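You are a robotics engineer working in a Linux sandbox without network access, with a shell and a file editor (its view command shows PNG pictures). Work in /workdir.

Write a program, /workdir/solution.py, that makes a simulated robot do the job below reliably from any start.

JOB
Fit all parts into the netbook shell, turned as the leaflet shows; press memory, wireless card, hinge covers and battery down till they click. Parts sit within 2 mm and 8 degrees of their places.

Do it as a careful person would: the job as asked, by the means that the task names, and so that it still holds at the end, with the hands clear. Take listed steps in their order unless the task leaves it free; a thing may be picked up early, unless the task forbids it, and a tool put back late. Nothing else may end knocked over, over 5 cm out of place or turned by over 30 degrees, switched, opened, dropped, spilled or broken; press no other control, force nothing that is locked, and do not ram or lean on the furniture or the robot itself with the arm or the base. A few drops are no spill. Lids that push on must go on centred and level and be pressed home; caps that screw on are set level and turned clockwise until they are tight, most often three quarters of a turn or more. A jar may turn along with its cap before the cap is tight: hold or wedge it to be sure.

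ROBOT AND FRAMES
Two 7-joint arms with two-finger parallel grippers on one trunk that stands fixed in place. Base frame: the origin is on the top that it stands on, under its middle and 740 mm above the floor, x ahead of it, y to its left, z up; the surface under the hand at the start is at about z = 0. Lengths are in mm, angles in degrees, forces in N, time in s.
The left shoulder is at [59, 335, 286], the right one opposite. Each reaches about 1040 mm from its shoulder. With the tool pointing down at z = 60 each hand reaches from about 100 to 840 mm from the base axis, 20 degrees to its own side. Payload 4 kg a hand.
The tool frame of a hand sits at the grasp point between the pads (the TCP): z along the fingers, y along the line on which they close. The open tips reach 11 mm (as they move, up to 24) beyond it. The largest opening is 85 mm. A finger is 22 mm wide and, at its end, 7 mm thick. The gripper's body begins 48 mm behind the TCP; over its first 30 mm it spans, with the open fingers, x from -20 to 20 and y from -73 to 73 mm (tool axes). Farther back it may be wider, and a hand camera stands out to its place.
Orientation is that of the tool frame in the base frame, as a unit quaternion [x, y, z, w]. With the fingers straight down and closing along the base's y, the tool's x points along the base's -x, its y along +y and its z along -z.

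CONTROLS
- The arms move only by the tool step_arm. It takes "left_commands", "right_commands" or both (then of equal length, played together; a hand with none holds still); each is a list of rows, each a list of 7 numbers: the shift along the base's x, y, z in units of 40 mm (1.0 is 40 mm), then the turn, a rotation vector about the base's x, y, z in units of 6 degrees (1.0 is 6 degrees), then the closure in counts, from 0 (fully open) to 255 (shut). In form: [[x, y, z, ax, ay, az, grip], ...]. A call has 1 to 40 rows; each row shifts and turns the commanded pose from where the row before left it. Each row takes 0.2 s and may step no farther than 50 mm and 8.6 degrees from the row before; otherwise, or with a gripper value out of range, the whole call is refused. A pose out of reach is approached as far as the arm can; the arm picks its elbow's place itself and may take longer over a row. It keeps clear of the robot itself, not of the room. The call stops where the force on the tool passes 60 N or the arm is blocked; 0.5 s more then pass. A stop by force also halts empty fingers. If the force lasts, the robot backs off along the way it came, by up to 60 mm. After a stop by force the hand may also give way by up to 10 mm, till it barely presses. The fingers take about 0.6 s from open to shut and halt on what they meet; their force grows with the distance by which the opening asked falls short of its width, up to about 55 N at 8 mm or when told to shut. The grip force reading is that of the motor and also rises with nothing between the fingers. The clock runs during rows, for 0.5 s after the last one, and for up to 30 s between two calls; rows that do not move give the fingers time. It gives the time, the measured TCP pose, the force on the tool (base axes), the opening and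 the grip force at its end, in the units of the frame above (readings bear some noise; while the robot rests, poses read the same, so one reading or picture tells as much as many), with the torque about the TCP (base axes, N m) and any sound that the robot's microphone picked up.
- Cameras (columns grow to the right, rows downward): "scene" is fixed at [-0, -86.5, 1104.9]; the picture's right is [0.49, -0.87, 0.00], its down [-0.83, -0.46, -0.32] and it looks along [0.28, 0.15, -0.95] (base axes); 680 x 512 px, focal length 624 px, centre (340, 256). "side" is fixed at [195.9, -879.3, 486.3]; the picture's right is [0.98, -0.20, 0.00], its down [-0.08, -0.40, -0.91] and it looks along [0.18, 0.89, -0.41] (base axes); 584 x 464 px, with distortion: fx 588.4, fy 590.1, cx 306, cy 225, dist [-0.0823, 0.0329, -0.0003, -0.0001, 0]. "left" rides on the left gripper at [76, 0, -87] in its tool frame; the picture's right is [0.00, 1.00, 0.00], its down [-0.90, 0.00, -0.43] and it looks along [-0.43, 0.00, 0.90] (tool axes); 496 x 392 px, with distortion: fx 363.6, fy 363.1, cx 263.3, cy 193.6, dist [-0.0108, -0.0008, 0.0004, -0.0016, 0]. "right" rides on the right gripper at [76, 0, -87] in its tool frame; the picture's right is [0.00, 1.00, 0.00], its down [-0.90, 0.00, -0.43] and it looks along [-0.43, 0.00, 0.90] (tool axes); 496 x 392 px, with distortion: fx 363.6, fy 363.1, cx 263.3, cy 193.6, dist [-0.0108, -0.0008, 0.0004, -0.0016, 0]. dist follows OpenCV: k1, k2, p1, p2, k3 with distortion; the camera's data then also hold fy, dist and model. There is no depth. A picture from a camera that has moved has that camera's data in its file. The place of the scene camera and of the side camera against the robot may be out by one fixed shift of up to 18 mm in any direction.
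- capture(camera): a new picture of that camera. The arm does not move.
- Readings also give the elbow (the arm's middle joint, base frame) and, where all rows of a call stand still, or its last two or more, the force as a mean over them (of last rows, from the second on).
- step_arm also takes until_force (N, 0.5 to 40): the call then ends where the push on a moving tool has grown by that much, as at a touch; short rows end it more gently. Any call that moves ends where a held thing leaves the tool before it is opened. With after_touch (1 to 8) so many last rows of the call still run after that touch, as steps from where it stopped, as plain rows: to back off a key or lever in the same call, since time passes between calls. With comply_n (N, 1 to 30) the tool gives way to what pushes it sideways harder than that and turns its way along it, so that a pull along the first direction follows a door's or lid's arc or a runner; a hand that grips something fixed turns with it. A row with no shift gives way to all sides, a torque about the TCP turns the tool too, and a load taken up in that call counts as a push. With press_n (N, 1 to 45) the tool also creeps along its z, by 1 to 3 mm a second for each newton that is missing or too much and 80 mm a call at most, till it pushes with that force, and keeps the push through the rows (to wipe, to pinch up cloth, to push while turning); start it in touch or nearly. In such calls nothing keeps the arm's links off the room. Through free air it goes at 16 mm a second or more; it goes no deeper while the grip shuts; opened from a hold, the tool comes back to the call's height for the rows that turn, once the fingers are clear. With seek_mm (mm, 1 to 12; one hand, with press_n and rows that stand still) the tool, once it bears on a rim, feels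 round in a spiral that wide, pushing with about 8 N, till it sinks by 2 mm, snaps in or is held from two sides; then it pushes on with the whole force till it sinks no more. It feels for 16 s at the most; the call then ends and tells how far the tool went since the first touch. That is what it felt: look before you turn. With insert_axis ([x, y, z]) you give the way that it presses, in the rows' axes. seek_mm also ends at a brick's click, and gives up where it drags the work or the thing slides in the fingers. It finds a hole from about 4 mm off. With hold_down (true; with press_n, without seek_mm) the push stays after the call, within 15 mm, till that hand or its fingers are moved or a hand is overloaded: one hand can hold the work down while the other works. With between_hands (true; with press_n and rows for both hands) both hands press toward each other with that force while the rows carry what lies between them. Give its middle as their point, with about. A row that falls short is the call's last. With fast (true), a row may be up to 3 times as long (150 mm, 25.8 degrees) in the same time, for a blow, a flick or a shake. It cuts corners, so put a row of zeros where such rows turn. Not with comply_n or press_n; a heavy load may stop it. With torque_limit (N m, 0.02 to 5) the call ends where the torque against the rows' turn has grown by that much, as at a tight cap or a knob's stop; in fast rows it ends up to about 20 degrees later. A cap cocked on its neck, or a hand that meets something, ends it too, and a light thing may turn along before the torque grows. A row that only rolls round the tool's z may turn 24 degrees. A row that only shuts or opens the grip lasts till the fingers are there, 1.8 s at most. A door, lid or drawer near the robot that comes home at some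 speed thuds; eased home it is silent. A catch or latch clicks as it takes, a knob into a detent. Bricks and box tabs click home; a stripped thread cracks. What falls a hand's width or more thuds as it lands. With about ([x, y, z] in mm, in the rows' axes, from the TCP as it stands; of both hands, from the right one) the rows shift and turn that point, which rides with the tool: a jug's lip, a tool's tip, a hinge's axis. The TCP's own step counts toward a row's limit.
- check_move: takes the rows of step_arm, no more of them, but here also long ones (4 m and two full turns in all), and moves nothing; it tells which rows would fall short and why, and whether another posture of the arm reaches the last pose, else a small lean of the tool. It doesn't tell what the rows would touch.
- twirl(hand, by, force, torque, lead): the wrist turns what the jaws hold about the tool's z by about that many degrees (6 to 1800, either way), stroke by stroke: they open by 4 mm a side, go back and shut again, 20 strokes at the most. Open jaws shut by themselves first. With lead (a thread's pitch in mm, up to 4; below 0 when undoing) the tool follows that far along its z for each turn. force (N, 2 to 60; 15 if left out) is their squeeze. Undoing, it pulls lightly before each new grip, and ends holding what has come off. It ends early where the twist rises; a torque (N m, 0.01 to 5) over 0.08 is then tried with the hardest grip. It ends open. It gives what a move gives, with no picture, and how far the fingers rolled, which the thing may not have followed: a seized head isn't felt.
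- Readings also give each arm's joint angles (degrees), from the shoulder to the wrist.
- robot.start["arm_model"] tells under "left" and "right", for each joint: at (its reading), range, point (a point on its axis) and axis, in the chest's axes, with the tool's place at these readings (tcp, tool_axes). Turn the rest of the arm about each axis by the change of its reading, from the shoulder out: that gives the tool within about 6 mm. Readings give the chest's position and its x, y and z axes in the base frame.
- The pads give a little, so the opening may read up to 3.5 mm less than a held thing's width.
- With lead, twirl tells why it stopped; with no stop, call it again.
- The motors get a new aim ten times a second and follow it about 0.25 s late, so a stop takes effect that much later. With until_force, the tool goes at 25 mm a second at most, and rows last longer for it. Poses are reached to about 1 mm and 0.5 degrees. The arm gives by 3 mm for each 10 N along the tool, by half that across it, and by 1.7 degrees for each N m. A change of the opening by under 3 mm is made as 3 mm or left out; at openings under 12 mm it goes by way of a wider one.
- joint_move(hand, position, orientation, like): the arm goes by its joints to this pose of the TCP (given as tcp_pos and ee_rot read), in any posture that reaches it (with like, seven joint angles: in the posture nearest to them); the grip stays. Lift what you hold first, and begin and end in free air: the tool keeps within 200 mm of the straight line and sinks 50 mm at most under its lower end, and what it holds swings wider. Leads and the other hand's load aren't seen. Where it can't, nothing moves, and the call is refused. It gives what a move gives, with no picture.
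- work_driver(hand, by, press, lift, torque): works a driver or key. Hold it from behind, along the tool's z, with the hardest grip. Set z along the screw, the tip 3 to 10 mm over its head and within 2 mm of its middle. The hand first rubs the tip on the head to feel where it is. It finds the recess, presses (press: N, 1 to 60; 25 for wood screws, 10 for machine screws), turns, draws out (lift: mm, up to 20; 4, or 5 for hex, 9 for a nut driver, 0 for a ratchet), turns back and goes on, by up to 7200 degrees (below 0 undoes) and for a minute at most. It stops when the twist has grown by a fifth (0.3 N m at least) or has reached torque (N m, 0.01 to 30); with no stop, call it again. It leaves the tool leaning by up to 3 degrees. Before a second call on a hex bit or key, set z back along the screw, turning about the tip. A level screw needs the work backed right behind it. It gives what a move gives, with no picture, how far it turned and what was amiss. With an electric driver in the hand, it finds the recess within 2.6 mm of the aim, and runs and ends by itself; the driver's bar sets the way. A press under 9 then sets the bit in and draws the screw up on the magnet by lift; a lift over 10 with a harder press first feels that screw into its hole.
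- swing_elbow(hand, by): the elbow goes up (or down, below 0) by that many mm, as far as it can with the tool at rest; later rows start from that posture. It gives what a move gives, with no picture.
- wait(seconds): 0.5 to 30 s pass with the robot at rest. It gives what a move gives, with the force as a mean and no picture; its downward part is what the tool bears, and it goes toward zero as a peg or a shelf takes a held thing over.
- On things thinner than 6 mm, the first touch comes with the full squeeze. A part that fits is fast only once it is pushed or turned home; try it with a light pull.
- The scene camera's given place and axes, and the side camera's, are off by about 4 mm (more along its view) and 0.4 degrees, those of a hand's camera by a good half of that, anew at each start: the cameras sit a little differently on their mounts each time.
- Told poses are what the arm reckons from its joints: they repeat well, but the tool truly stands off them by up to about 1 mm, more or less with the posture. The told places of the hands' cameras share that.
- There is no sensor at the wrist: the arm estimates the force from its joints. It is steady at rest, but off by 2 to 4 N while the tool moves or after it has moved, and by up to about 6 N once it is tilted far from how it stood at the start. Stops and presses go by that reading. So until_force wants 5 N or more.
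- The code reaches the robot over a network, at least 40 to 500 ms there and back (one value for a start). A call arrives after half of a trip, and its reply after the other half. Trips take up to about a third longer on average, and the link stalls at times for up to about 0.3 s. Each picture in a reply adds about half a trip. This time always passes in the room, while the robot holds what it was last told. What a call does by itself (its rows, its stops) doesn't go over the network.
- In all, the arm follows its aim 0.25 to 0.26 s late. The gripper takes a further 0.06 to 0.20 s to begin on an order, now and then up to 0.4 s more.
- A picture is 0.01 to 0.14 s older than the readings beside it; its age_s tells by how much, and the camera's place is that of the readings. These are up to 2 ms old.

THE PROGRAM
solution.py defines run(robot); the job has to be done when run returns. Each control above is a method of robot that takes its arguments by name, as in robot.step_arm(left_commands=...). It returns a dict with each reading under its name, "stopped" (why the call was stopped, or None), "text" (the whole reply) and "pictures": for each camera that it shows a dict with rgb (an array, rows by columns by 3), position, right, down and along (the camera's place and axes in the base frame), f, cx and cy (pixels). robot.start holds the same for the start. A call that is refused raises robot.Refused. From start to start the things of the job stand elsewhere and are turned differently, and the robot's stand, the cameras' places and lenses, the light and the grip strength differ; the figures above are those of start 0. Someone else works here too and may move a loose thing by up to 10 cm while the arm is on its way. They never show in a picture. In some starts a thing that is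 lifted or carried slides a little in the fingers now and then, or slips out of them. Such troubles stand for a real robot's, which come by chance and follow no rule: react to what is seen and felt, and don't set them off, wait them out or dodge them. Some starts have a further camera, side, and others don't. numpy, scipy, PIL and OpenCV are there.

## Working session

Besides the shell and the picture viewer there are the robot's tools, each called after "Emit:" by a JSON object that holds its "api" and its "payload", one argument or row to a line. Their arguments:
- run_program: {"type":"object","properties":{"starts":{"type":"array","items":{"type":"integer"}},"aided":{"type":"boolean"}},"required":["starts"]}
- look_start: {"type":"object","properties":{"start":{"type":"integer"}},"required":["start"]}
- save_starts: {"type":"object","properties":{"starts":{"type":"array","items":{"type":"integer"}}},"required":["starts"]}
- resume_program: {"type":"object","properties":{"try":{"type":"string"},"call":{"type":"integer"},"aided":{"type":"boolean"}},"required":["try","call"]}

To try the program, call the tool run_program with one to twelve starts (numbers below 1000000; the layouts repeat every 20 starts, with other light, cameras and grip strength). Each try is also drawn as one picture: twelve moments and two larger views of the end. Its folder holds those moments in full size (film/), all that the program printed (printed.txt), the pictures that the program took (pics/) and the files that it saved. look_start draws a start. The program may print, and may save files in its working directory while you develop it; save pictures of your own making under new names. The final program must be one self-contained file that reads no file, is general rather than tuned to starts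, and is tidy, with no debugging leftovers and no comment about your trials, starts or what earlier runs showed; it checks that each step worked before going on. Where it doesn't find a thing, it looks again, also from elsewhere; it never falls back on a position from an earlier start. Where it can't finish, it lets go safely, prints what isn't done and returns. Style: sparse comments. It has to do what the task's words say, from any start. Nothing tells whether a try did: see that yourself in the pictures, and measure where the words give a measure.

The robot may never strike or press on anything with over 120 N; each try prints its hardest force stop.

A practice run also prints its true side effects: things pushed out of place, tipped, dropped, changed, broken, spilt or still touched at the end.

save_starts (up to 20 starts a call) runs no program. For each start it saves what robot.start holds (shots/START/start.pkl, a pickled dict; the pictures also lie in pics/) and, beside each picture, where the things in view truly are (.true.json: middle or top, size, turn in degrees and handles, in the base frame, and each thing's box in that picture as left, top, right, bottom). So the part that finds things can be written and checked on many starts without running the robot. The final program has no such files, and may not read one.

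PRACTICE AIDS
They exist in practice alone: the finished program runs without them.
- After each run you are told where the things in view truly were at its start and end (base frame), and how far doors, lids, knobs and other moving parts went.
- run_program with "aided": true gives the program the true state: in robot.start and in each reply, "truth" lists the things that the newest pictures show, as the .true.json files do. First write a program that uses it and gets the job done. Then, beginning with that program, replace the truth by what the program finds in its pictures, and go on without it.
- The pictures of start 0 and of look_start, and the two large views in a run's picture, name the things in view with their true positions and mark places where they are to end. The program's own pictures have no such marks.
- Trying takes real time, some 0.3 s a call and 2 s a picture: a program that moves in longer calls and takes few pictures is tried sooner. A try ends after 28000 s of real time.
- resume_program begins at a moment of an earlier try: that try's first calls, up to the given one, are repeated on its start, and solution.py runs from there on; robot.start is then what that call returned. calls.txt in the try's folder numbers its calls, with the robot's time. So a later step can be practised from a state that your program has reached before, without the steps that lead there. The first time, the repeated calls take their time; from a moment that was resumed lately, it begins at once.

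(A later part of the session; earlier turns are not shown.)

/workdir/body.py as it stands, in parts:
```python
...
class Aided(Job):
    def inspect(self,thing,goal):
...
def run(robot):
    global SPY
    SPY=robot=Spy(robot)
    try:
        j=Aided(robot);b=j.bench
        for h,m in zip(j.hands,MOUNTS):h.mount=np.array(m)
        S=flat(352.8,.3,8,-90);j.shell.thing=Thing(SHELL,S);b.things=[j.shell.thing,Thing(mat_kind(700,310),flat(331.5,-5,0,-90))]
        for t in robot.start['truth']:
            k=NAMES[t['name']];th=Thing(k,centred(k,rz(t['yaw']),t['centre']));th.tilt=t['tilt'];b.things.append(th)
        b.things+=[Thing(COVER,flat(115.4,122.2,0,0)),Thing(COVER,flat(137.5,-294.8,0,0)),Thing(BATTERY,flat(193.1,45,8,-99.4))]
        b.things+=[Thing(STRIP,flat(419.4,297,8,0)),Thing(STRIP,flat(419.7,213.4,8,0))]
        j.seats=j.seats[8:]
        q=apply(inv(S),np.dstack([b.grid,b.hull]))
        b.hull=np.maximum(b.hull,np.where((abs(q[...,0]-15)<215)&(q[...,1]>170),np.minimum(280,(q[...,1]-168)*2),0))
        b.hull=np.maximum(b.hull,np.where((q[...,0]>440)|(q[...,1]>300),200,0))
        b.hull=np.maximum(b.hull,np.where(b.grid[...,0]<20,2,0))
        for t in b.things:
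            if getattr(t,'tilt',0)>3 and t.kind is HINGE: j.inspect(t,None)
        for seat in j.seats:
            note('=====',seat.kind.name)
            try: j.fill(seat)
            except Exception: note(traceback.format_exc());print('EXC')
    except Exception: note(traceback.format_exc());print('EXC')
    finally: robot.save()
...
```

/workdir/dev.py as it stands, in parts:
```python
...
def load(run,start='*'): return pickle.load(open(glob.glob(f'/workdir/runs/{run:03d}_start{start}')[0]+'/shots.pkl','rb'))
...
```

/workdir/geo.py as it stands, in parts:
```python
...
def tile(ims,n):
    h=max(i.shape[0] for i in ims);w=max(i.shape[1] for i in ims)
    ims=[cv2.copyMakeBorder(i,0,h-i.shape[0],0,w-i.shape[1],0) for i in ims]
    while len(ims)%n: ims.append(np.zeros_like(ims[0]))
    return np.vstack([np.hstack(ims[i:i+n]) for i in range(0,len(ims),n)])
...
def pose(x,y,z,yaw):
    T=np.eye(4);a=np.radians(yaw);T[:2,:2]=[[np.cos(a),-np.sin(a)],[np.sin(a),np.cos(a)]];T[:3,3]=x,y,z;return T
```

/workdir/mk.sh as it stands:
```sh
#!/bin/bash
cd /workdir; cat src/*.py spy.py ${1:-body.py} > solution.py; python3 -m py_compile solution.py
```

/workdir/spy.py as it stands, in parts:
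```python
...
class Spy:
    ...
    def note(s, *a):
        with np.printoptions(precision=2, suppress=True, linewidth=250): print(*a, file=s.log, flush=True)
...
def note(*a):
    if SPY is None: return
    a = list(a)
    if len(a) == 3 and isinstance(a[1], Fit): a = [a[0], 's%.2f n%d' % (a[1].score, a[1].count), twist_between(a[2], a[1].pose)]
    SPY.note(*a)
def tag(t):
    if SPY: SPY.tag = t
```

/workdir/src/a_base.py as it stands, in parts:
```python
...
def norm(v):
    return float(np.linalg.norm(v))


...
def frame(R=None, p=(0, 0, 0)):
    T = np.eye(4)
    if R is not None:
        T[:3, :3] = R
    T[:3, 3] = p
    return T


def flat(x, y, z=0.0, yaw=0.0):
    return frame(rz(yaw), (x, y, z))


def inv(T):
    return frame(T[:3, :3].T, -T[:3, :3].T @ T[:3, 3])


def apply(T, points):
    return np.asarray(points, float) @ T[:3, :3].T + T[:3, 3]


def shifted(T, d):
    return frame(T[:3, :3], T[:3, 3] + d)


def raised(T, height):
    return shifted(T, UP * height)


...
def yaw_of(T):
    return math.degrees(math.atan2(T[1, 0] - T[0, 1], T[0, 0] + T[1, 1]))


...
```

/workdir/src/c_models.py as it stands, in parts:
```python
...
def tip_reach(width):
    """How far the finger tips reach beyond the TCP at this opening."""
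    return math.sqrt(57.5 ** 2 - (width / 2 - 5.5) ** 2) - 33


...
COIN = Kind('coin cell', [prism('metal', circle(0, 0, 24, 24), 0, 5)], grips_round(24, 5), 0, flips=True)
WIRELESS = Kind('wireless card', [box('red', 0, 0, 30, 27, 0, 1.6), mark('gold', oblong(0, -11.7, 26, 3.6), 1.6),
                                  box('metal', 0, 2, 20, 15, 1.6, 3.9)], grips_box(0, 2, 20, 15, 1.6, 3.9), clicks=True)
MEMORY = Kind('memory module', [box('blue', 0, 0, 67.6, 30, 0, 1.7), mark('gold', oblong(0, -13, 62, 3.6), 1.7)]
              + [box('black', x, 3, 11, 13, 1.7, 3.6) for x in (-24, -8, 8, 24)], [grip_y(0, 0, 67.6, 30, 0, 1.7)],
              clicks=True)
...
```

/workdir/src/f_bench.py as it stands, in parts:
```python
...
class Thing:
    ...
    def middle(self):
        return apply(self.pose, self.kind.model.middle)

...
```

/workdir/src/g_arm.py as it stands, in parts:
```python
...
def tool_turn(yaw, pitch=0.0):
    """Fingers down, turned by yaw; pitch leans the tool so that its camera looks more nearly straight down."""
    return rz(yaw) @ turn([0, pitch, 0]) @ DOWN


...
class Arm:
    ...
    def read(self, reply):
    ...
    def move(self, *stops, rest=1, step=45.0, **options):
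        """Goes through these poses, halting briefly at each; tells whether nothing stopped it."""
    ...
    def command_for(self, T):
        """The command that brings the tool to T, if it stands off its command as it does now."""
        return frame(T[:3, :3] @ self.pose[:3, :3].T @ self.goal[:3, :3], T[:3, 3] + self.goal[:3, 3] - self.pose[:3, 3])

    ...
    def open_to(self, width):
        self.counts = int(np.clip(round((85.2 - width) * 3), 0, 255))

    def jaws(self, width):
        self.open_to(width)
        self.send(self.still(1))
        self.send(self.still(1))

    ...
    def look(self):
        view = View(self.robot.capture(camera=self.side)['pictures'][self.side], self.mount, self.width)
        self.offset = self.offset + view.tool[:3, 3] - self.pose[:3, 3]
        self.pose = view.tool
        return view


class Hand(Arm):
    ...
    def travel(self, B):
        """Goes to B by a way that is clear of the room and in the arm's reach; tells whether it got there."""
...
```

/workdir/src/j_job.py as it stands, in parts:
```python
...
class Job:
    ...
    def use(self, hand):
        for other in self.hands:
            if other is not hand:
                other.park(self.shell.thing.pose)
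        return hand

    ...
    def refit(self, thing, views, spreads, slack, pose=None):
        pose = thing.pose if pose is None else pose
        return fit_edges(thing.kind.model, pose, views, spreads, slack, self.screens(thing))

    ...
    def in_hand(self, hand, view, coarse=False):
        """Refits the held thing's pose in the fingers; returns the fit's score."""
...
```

```bash
cd /workdir && awk '/===== hinge cover/,0' runs/008_start0/log.txt | grep -B1 "^press" | grep "#" | sed 's/q \[[^]]*\]//' | cut -c1-260; grep -i "click\|sound\|thud" runs/008_start0/log.txt | cut -c1-250 | head
```

```text
  #479 t748 step r 3 g255 [418.3, 113.6, 56.5] F [2.3, 0.3, 4.5] w 0.0 45.0   
  #480 t750 step r 3 g255 [418.3, 114.2, 56.6] F [1.9, -0.6, 7.8] w 0.0 44.9   
  #481 t751 step r 3 g255 [418.4, 114.4, 56.5] F [1.1, -1.7, 9.8] w 0.0 45.2   
  #482 t753 step r 3 g255 [418.4, 114.5, 56.3] F [1.5, -1.6, 12.4] w 0.0 44.6   
  #483 t754 step r 3 g255 [418.5, 114.3, 55.1] F [0.3, -1.8, 15.3] w 0.0 45.0   ['heard: snap']
  #484 t756 step r 3 g255 [418.6, 114.4, 55.0] F [-1.2, -4.2, 19.3] w 0.0 44.8   
  #485 t757 step r 3 g255 [418.6, 114.5, 55.0] F [-0.8, -4.2, 22.1] w 0.0 44.6   
  #486 t759 step r 3 g255 [418.7, 114.5, 54.9] F [-2.0, -4.3, 25.3] w 0.0 44.9   
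  #487 t760 step r 3 g255 [418.7, 114.6, 54.9] F [-2.9, -5.2, 28.6] w 0.0 44.6   
  #554 t884 step r 3 g255 [419.9, -112.0, 56.5] F [-0.1, -0.7, 8.5] w 0.0 44.8   
  #555 t885 step r 3 g255 [420.0, -112.0, 56.4] F [-1.0, 0.3, 10.8] w 0.0 44.7   
  #556 t886 step r 3 g255 [420.1, -111.9, 56.2] F [-1.7, -1.2, 15.3] w 0.0 45.2   
  #557 t888 step r 3 g255 [420.2, -112.0, 56.1] F [-2.4, -0.2, 19.2] w 0.0 44.7   
  #558 t889 step r 3 g255 [420.3, -111.8, 55.9] F [-2.5, -1.5, 23.8] w 0.0 45.1   
  #559 t891 step r 3 g255 [420.4, -112.0, 54.7] F [-4.6, -0.8, 26.6] w 0.0 44.7   ['heard: snap']
  #560 t892 step r 3 g255 [420.4, -111.9, 54.7] F [-5.0, -2.0, 30.8] w 0.0 44.4   
  #561 t894 step r 3 g255 [420.6, -111.8, 54.6] F [-6.0, -2.4, 35.4] w 0.0 44.9   
  #562 t895 step r 3 g255 [420.7, -111.8, 54.6] F [-6.9, -3.0, 40.0] w 0.0 45.2   
  #620 t973 step r 3 g255 [420.3, 2.4, 56.1] F [2.0, 0.3, 2.8] w 0.0 45.2   
  #621 t975 step r 3 g255 [420.4, 2.5, 56.0] F [1.1, -0.9, 7.6] w 0.0 44.9   
  #622 t976 step r 3 g255 [420.4, 2.5, 55.9] F [1.7, -1.5, 11.7] w 0.0 44.6   
  #623 t978 step r 3 g255 [420.4, 2.6, 55.8] F [1.4, -1.6, 13.4] w 0.0 45.2   
  #624 t979 step r 3 g255 [420.6, 2.6, 55.8] F [0.2, -2.6, 17.3] w 0.0 44.7   
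  #625 t981 step r 3 g255 [420.6, 2.6, 55.7] F [-0.8, -3.5, 21.1] w 0.0 45.0   
  #626 t982 step r 3 g255 [420.2, 2.3, 54.8] F [-1.3, -4.7, 23.2] w 0.0 44.6   ['heard: snap']
  #627 t984 step r 3 g255 [420.3, 2.4, 54.8] F [-3.0, -5.8, 27.1] w 0.0 44.6   
  #628 t985 step r 3 g255 [420.3, 2.4, 54.8] F [-2.6, -5.8, 30.3] w 0.0 45.5   
```

```bash
cd /workdir
python3 - <<'EOF'
s=open('body.py').read()
head=s[:s.index("        for t in b.things:\n            if getattr")]
tail=s[s.index("    except Exception: note(traceback.format_exc());print('EXC')\n    finally"):]
mid='''        h=j.hands[1]
        for kind,w,levels in((COIN,24,(14.,15.5,16.3)),(WIRELESS,27,(14.,15.5,16.3)),(MEMORY,30,(13.,14.5,16.))):
            th=[t for t in b.things if t.kind is kind][0];note('=====',kind.name)
            j.inspect(th,S[:3,3]);j.use(h)
            def tool(z,w):
                c=[frame(tool_turn(yaw_of(th.pose)+k),[*th.middle[:2],z+tip_reach(w)]) for k in(range(0,360,30) if kind is COIN else(0,180))]
                return min(c,key=h.strain)
            def reach(T):
                h.move(h.command_for(raised(T,4)),h.command_for(T),step=4)
                for _ in range(3):
                    e=T[:3,3]-h.pose[:3,3]
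                    if norm(e)<.4:break
                    h.move(shifted(h.goal,.7*e))
            h.open_to(0);T=tool(22,0);h.travel(raised(T,25));h.look();reach(T)
            for k in range(7): h.move(raised(h.goal,-1));note('probe',h.pose[2,3]-tip_reach(0),h.force)
            h.move(raised(h.goal,30))
            for z in levels:
                h.jaws(w+8);tag('pre');v=h.look();f=j.refit(th,[v],(4,2,1),(3,3,.1,.1,.1,3));note('pre',f,th.pose);th.pose=f.pose
                T=tool(z,w);reach(T);note('tips before',h.pose[2,3]-tip_reach(w),h.force)
                h.jaws(w-6);note('tips after',h.pose[2,3]-tip_reach(w),h.width,h.force);g=h.goal
                if h.width>w-4:
                    h.held,h.hold=th,inv(h.pose)@th.pose
                    h.move(raised(g,6),raised(g,30),step=12);tag('up');j.in_hand(h,h.look(),True)
                    ok=h.move(shifted(g,[80,-60,30]));tag('away');j.in_hand(h,h.look(),True)
                    ok=ok and h.move(shifted(g,[-30,-30,50]),raised(g,30));tag('back');j.in_hand(h,h.look(),True)
                    note('ok',ok,h.width)
                    if not ok: h.held=None;h.jaws(85);break
                    h.move(raised(g,4),g,step=4);th.pose=h.pose@h.hold;h.held=None
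                h.jaws(w+8);h.move(raised(g,30),step=12)
'''
open('body_thin.py','w').write(head+mid+tail)
EOF
./mk.sh body_thin.py
```

```text
(no output)
```

Emit:
{"api": "run_program", "payload": {
  "starts": [0],
  "aided": true
}}

```text
start 0: the program ran to its end; ended at 327 s after 227 calls; force stops 0; side effects: none; picture: runs/009_start0/film.png
truly, at the start (base frame, mm): green main board middle [451.0, 347.0, 16.0], turned -20.0 degrees; coin cell middle [196.0, 315.0, 18.0], turned -90.0 degrees; copper heat sink middle [415.0, 186.0, 14.0], turned 170.0 degrees; flat fan middle [327.0, 321.0, 14.0], turned -101.0 degrees; port board middle [409.0, -254.0, 19.0], turned -136.0 degrees; flash drive middle [436.0, -205.0, 13.0], turned -94.0 degrees; card reader middle [351.0, -198.0, 14.0], turned -110.0 degrees; charging inlet middle [339.0, -298.0, 16.0], turned -108.0 degrees; netbook speaker middle [126.0, 272.0, 8.0], turned -176.0 degrees; drive buffer middle [462.0, -327.0, 15.0], turned 0.0 degrees; lid hinge middle [483.0, 7.0, 14.0], turned 2.0 degrees; netbook speaker middle [44.0, 83.0, 8.0], turned -50.0 degrees; drive buffer middle [492.0, -363.0, 7.0], turned -107.0 degrees; lid hinge middle [274.0, -279.0, 17.0], turned 80.0 degrees; blue memory module middle [256.0, 290.0, 17.0], turned -90.0 degrees; wireless card middle [259.0, 200.0, 17.0], turned -84.0 degrees
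truly, at the end (base frame, mm): green main board middle [451.0, 347.0, 15.0], turned -20.0 degrees; coin cell middle [199.0, 314.0, 17.0], turned -91.0 degrees; copper heat sink middle [415.0, 186.0, 14.0], turned 170.0 degrees; flat fan middle [327.0, 321.0, 13.0], turned -101.0 degrees; port board middle [409.0, -254.0, 19.0], turned -136.0 degrees; flash drive middle [436.0, -205.0, 13.0], turned -94.0 degrees; card reader middle [351.0, -198.0, 13.0], turned -110.0 degrees; charging inlet middle [339.0, -298.0, 15.0], turned -108.0 degrees; netbook speaker middle [126.0, 272.0, 8.0], turned -176.0 degrees; drive buffer middle [462.0, -327.0, 14.0], turned 0.0 degrees; lid hinge middle [483.0, 7.0, 14.0], turned 1.0 degrees; netbook speaker middle [44.0, 83.0, 8.0], turned -50.0 degrees; drive buffer middle [492.0, -363.0, 7.0], turned -107.0 degrees; lid hinge middle [274.0, -279.0, 17.0], turned 80.0 degrees; blue memory module middle [250.0, 290.0, 17.0], turned -91.0 degrees; wireless card middle [260.0, 201.0, 17.0], turned -85.0 degrees
```

```bash
cd /workdir && grep -v "^  #" runs/009_start0/log.txt | cut -c1-170; grep "stopped" runs/009_start0/log.txt | cut -c1-250; python3 -c "
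from dev import *
S=load(9)
idx=[i for i,s in enumerate(S) if s['tag'] in('up',)]
ims=[cv2.resize(S[i]['rgb'][130:,100:430,::-1],None,fx=1.5,fy=1.5) for i in idx]
cv2.imwrite('v/a.png',tile(ims,3));print(idx)
"
```

```text
===== coin cell
inspect coin cell s0.75 n120 [ 0.47 -0.33 -1.74 -1.03 -1.74  0.52]
probe 21.355475294694607 [ 2.1 -0.7 -0.2]
probe 20.15547529469461 [ 2.6 -0.2  0.2]
probe 19.255475294694612 [ 2.  -0.1  0.3]
probe 18.955475294694608 [2.3 0.6 1.2]
probe 18.855475294694607 [ 2.1 -0.8  3.9]
probe 18.755475294694612 [ 2.1 -1.4  5.4]
probe 18.755475294694612 [ 1.6 -2.5  6.8]
pre s0.68 n73 [ 0.4   0.32 -0.01  0.    0.    0.41]
tips before 14.016051329854264 [2.  0.1 0.8]
tips after 14.016051329854264 24.3 [1.8 0.3 0.8]
in hand s0.60 n57 [ 0.59  0.16  0.07  0.12 -0.59  0.02]
in hand s0.76 n57 [ 0.07 -0.01  0.02  0.07 -0.07  0.03]
in hand s0.63 n57 [-0.05  0.05 -0.01  0.13 -0.08  0.02]
ok True 24.3
pre s0.72 n73 [-0.74 -0.01 -0.01  0.    0.    0.3 ]
tips before 16.36502647444962 [3.1 1.1 0.5]
tips after 16.265026474449627 24.3 [3.1 1.1 1.1]
in hand s0.66 n59 [-0.15  0.4   0.01  0.08 -0.21 -0.  ]
in hand s0.76 n58 [ 0.11  0.04 -0.06 -0.07  0.12  0.02]
in hand s0.67 n58 [-0.06  0.03 -0.01  0.04 -0.16  0.02]
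ok True 24.3
pre s0.68 n73 [-0.86  0.11 -0.01  0.    0.    0.3 ]
tips before 16.12575397988718 [ 1.8 -1.6  1.1]
tips after 16.025753979887178 24.3 [ 1.9 -1.4  1. ]
in hand s0.62 n56 [ 0.08  0.16 -0.08  0.09  0.51  0.02]
in hand s0.72 n58 [ 0.22  0.05 -0.18 -0.09  0.42  0.03]
in hand s0.65 n58 [-0.05  0.06 -0.08  0.   -0.27  0.02]
ok True 24.3
===== wireless card
inspect wireless card s0.63 n351 [ 0.76 -0.06 -0.57 -4.41 -0.39  0.12]
probe 20.665101339132235 [ 1.4 -0.5  0.9]
probe 19.665101339132235 [ 1.6 -1.1  1.5]
probe 18.765101339132237 [ 0.8 -0.4  2. ]
probe 18.465101339132232 [ 1.6 -0.3  3.1]
probe 18.36510133913223 [ 1.2 -0.8  4.4]
probe 18.36510133913223 [ 1.2 -1.4  6.3]
probe 18.265101339132237 [ 0.9 -2.2  8. ]
pre s0.67 n181 [-0.09 -0.04 -0.    0.01  0.   -0.62]
tips before 14.168360338688615 [0.8 0.7 0.2]
tips after 13.86836033868861 27.2 [ 0.9 -0.1  0.4]
in hand s0.59 n131 [ 0.91  0.12 -0.19  0.4  -0.22 -0.56]
in hand s0.58 n131 [ 0.21  0.06 -0.24  0.37  0.03 -0.13]
in hand s0.69 n131 [-0.34  0.05 -0.14  0.6  -0.21 -0.34]
ok True 26.9
pre s0.70 n180 [-0.85  0.17 -0.01  0.01  0.01  0.39]
tips before 15.485502906484676 [1.8 0.6 0.7]
tips after 15.585502906484678 26.9 [1.6 0.7 0.7]
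in hand s0.71 n131 [ 0.08 -0.79 -0.16  0.39  0.9  -0.31]
in hand s0.71 n131 [ 0.1  -0.05 -0.15  0.21 -0.04 -0.12]
in hand s0.72 n131 [ 0.07 -0.   -0.12  0.14 -0.03 -0.01]
ok True 26.9
pre s0.70 n180 [-0.41  0.69  0.    0.01 -0.   -0.13]
tips before 16.1025341036138 [1.4 0.9 0.6]
tips after 16.302534103613795 26.9 [1.3 1.  0.9]
in hand s0.69 n132 [ 0.73  0.12 -0.07  0.57 -0.45 -0.47]
in hand s0.69 n132 [ 0.01  0.02 -0.07  0.4  -0.17 -0.08]
in hand s0.72 n132 [ 0.1   0.01 -0.09  0.35  0.2  -0.02]
ok True 26.9
===== memory module
inspect memory module s0.73 n800 [ 0.59 -0.16 -0.65 -0.42 -0.02 -0.19]
probe 20.738427215663876 [2.4 0.4 0.4]
probe 19.738427215663876 [2.2 0.1 0.6]
probe 18.93842721566387 [1.7 0.4 0.1]
probe 18.538427215663873 [1.3 0.7 1.2]
probe 18.43842721566387 [ 1.2 -0.1  3.4]
probe 18.43842721566387 [ 0.8 -0.8  4.8]
probe 18.43842721566387 [ 0.7 -1.5  6.4]
pre s0.70 n385 [ 0.28 -0.05  0.    0.   -0.01 -0.06]
tips before 13.555330818965594 [ 2.2 -0.2  0.8]
tips after 13.155330818965595 30.1 [1.7 0.  1.1]
in hand s0.61 n334 [-0.31 -0.07  0.32  0.13 -0.32 -0.11]
in hand s0.60 n334 [-0.08 -0.    0.15  0.09 -0.17 -0.02]
in hand s0.62 n335 [-0.14 -0.01  0.16  0.09  0.35  0.03]
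ok True 30.1
pre s0.67 n384 [-0.4  -0.15 -0.02  0.    0.01 -0.03]
tips before 14.36050808889025 [2.2 0.1 0.6]
tips after 14.660508088890253 30.1 [2.5 0.4 0.7]
in hand s0.63 n336 [ 0.23  0.06 -0.06  0.09  0.57 -0.1 ]
in hand s0.62 n335 [ 0.09  0.   -0.08  0.11 -0.28 -0.05]
in hand s0.63 n335 [-0.03  0.01 -0.03  0.09  0.26 -0.02]
ok True 30.1
pre s0.67 n385 [-0.19 -0.02 -0.01  0.   -0.   -0.07]
tips before 16.901893401117043 [ 2.3 -0.1  2. ]
tips after 16.901893401117043 24.0 [ 2.1 -0.2  1.4]
[4, 8, 12, 19, 23, 27, 34, 38]
```

View /workdir/v/a.png

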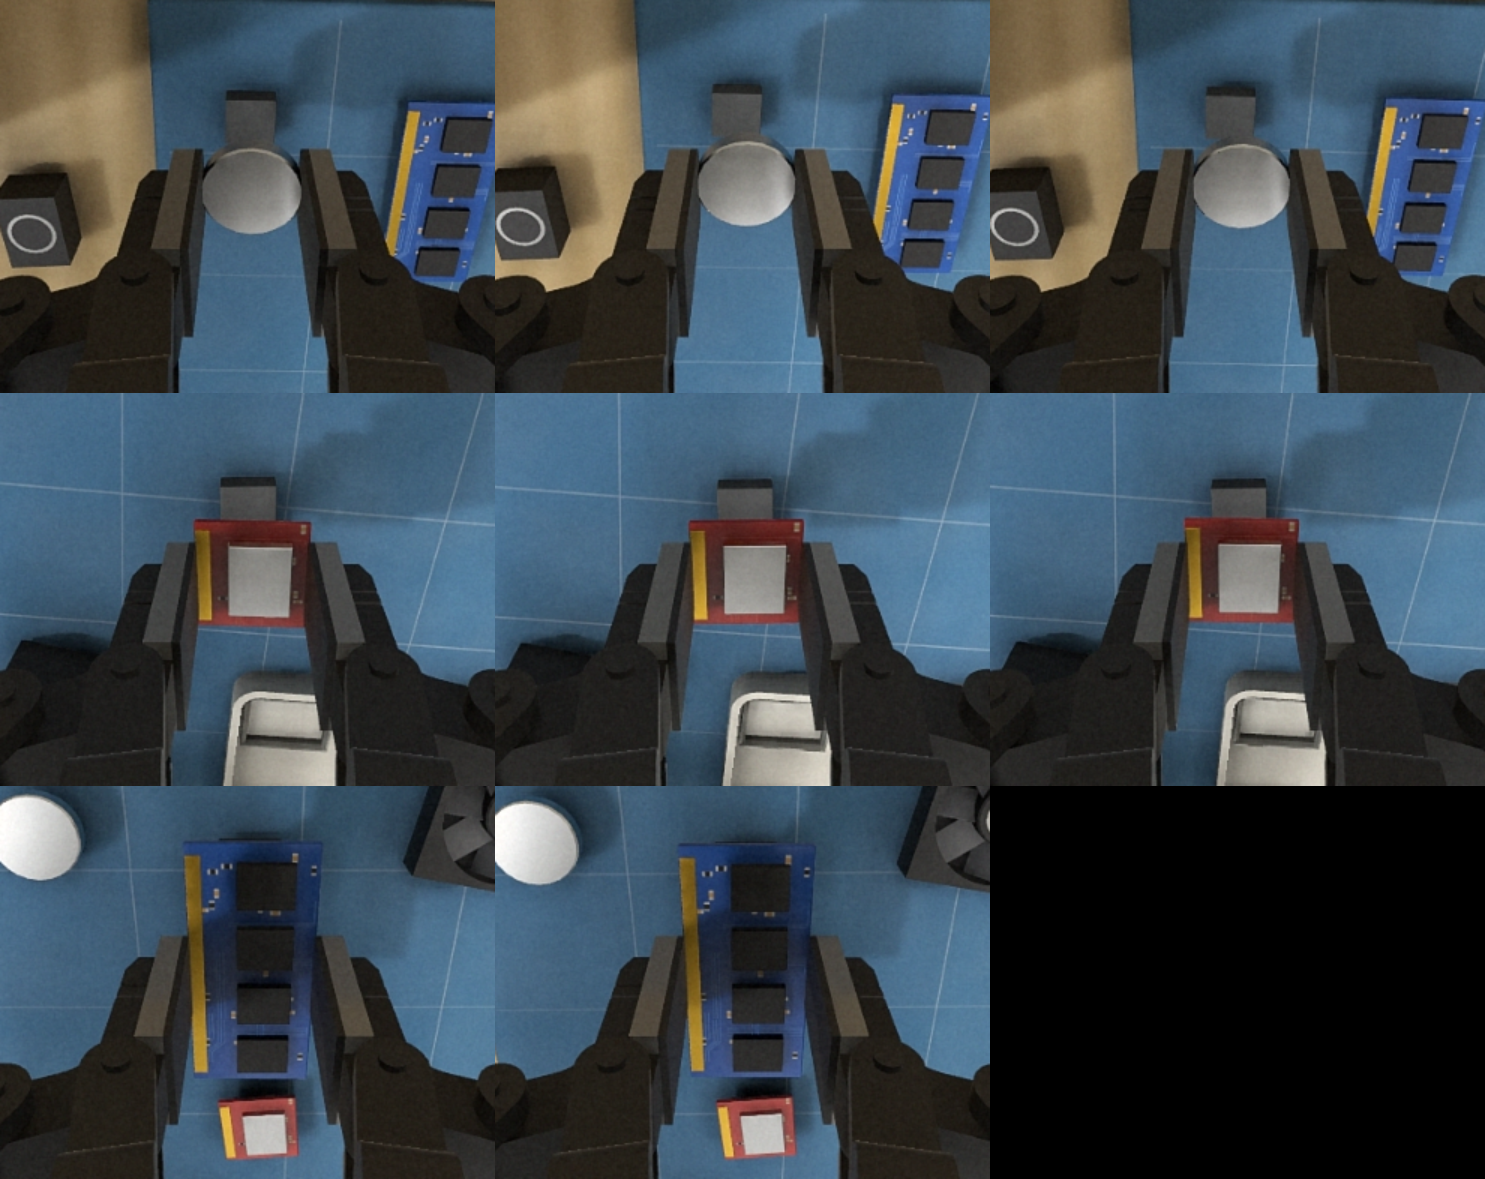

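```bash
cd /workdir
python3 -c "
from dev import *
ims=[]
for s in range(20):
    p=pickle.load(open(f'shots/{s}/start.pkl','rb'))['pictures']['scene']['rgb'][:,:,::-1]
    im=cv2.resize(p,(400,300),interpolation=cv2.INTER_AREA);cv2.putText(im,str(s),(4,20),0,.7,(255,0,255),2);ims.append(im)
cv2.imwrite('v/a.png',tile(ims,5))
"
```

```text
(no output)
```

View /workdir/v/a.png

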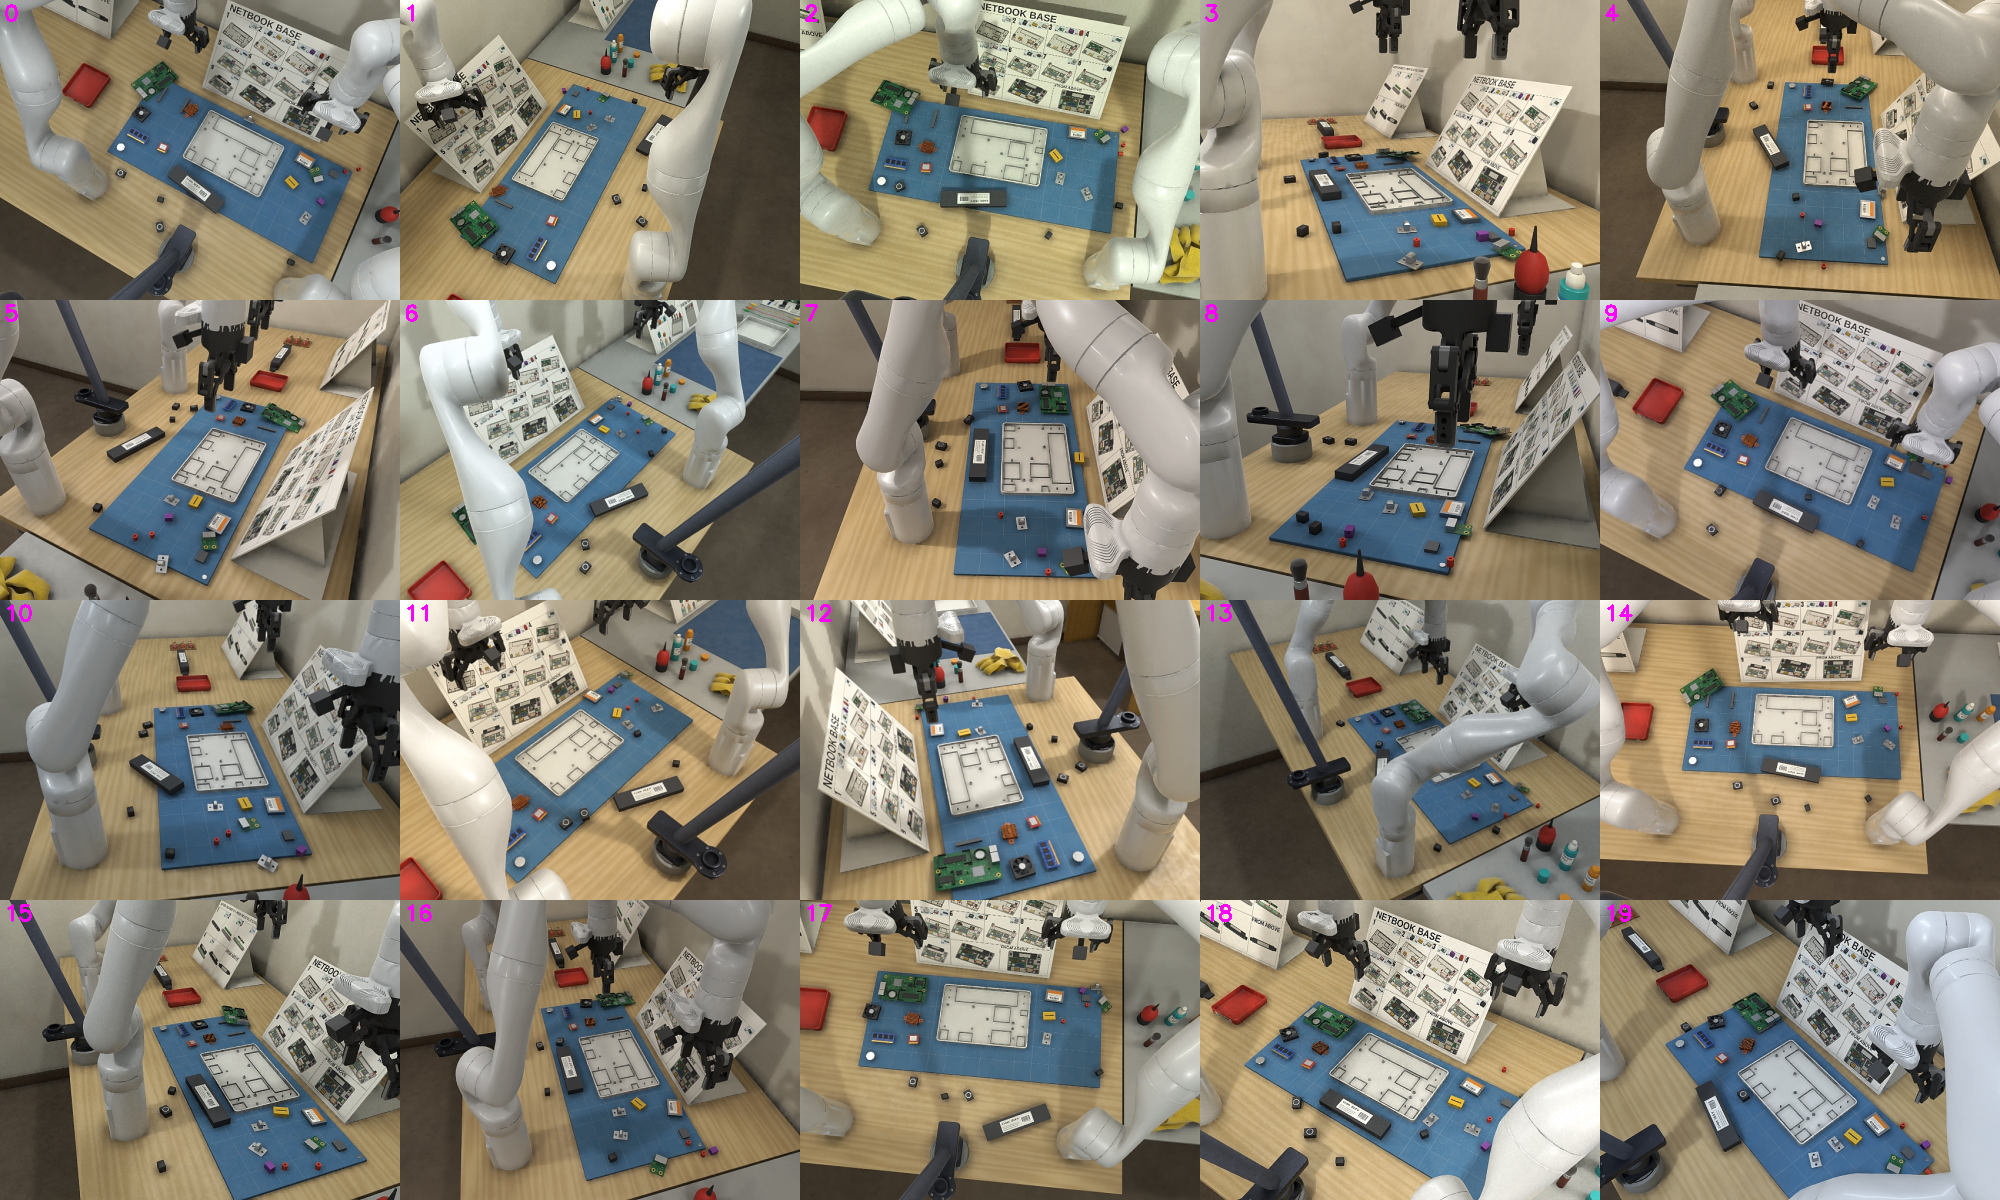

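```bash
cd /workdir && python3 -c "
from dev import *
import collections
P=collections.defaultdict(list)
for s in range(20):
    T={}
    for f in glob.glob(f'shots/{s}/pics/*.true.json'):
        for t in json.load(open(f))['things']: T[(t['name'],tuple(t['centre']))]=t
    st=pickle.load(open(f'shots/{s}/start.pkl','rb'))
    coin=[t for t in T.values() if t['name']=='coin cell']
    if not coin: print(s,'no coin',len(T));continue
    S=flat(*coin[0]['centre'][:2],8,coin[0]['yaw'])@flat(315,157)
    print(s,len(T),S[:2,3].round(),round(yaw_of(S)),'L',st['left_tcp_pos'],'R',st['right_tcp_pos'],[(t['name'][-6:],t['tilt'],t['foot_top_z'][0]) for t in T.values() if t['tilt']>3])
    for t in T.values(): P[t['name']].append(np.r_[apply(inv(S),t['centre'])[:2],t['centre'][0]])
for n,p in P.items(): print(n,np.min(p,0).round(),np.max(p,0).round())
"
```

```text
0 16 [353.   0.] -90 L [485.6, 243.7, 256.5] R [425.9, -172.7, 306.8] [(' board', 14, 8.0), (' hinge', 34, 0.0)]
1 16 [ 533. -246.] -45 L [543.2, -21.7, 283.5] R [426.1, -595.1, 300.5] [(' board', 9, 0.0)]
2 16 [353.   0.] -90 L [367.1, 82.9, 329.4] R [549.8, -498.7, 255.2] [(' board', 7, 0.0), ('buffer', 90, -2.0)]
3 16 [403.   0.] -90 L [433.7, 151.0, 335.6] R [455.4, -297.0, 332.7] [(' board', 8, 3.0), ('peaker', 90, 0.0)]
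4 16 [403. -50.] -90 L [374.1, 40.2, 279.5] R [491.8, -462.8, 310.8] [(' board', 8, 0.0), ('at fan', 18, 0.0), (' board', 15, 5.0), ('reader', 24, 0.0), (' hinge', 25, 0.0)]
5 16 [403.   0.] -90 L [403.6, 220.2, 320.2] R [441.6, -127.9, 308.0] [(' board', 12, 0.0), (' board', 9, 8.0), ('peaker', 15, 0.0), (' hinge', 21, 0.0)]
6 16 [ 403. -100.] -90 L [543.2, 6.4, 345.5] R [471.2, -568.9, 276.6] [(' board', 9, 0.0), (' hinge', 14, 0.0)]
7 16 [ 353. -100.] -90 L [374.4, -37.5, 258.7] R [440.4, -610.4, 250.3] [(' board', 10, 8.0), ('peaker', 26, 0.0)]
8 16 [353.   0.] -90 L [539.7, 62.8, 287.9] R [483.0, -409.4, 258.2] [(' board', 8, 0.0)]
9 16 [403.   0.] -90 L [444.5, 116.8, 313.2] R [405.7, -217.0, 283.3] [(' board', 8, 0.0), (' board', 16, 0.0), ('peaker', 19, 0.0)]
10 16 [403. -50.] -90 L [535.5, 91.8, 291.6] R [533.9, -455.0, 284.3] [(' board', 8, 6.0), (' hinge', 14, 0.0)]
11 16 [403. -50.] -90 L [536.4, 87.7, 299.2] R [459.2, -289.4, 290.6] [(' board', 8, 2.0), (' board', 13, 0.0)]
12 16 [353.   0.] -90 L [453.0, 79.1, 310.9] R [420.2, -345.0, 290.6] [(' board', 6, 8.0), (' board', 23, 0.0), (' inlet', 90, 0.0)]
13 16 [403.   0.] -90 L [444.8, 116.9, 246.6] R [429.1, -333.9, 321.7] [(' board', 19, 0.0)]
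14 16 [403. -50.] -90 L [539.6, 62.1, 306.0] R [454.7, -298.3, 319.1] [(' board', 8, 0.0)]
15 16 [ 403. -250.] -90 L [541.8, -38.5, 343.6] R [413.1, -628.9, 287.8] [(' board', 11, 0.0)]
16 16 [ 403. -100.] -90 L [376.2, -14.1, 253.5] R [458.1, -409.5, 273.9] [(' board', 9, 0.0), (' board', 12, 0.0)]
17 16 [403. -50.] -90 L [439.7, 134.4, 326.6] R [479.9, -255.3, 305.1] [(' board', 13, 0.0), (' hinge', 31, 0.0)]
18 16 [403.   0.] -90 L [434.4, 148.6, 279.1] R [480.4, -254.1, 339.1] [(' board', 23, 0.0), ('peaker', 16, 0.0)]
19 16 [403. -50.] -90 L [540.9, 52.1, 341.0] R [458.4, -293.9, 270.6] [('buffer', 90, -2.0)]
green main board [-353.   66.  396.] [-255.  118.  517.]
coin cell [-315. -157.  196.] [-315. -157.  246.]
copper heat sink [-212.  -37.  323.] [-175.  106.  478.]
flat fan [-354.  -43.  275.] [-288.  -13.  389.]
port board [229. -69. 334.] [365. 143. 749.]
flash drive [173.  77. 436.] [223. 105. 736.]
card reader [  6.  -2. 351.] [210. 127. 696.]
charging inlet [244. -90. 296.] [373. 136. 840.]
netbook speaker [-370. -332.   44.] [  66. -111.  328.]
drive buffer [201. -90. 263.] [364. 187. 810.]
lid hinge [ -7. -89. 266.] [365. 131. 639.]
blue memory module [-290.  -97.  256.] [-290.  -97.  306.]
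wireless card [-200.  -94.  259.] [-200.  -93.  325.]
hinge cover [  77. -255.   98.] [  77. -255.   98.]
```

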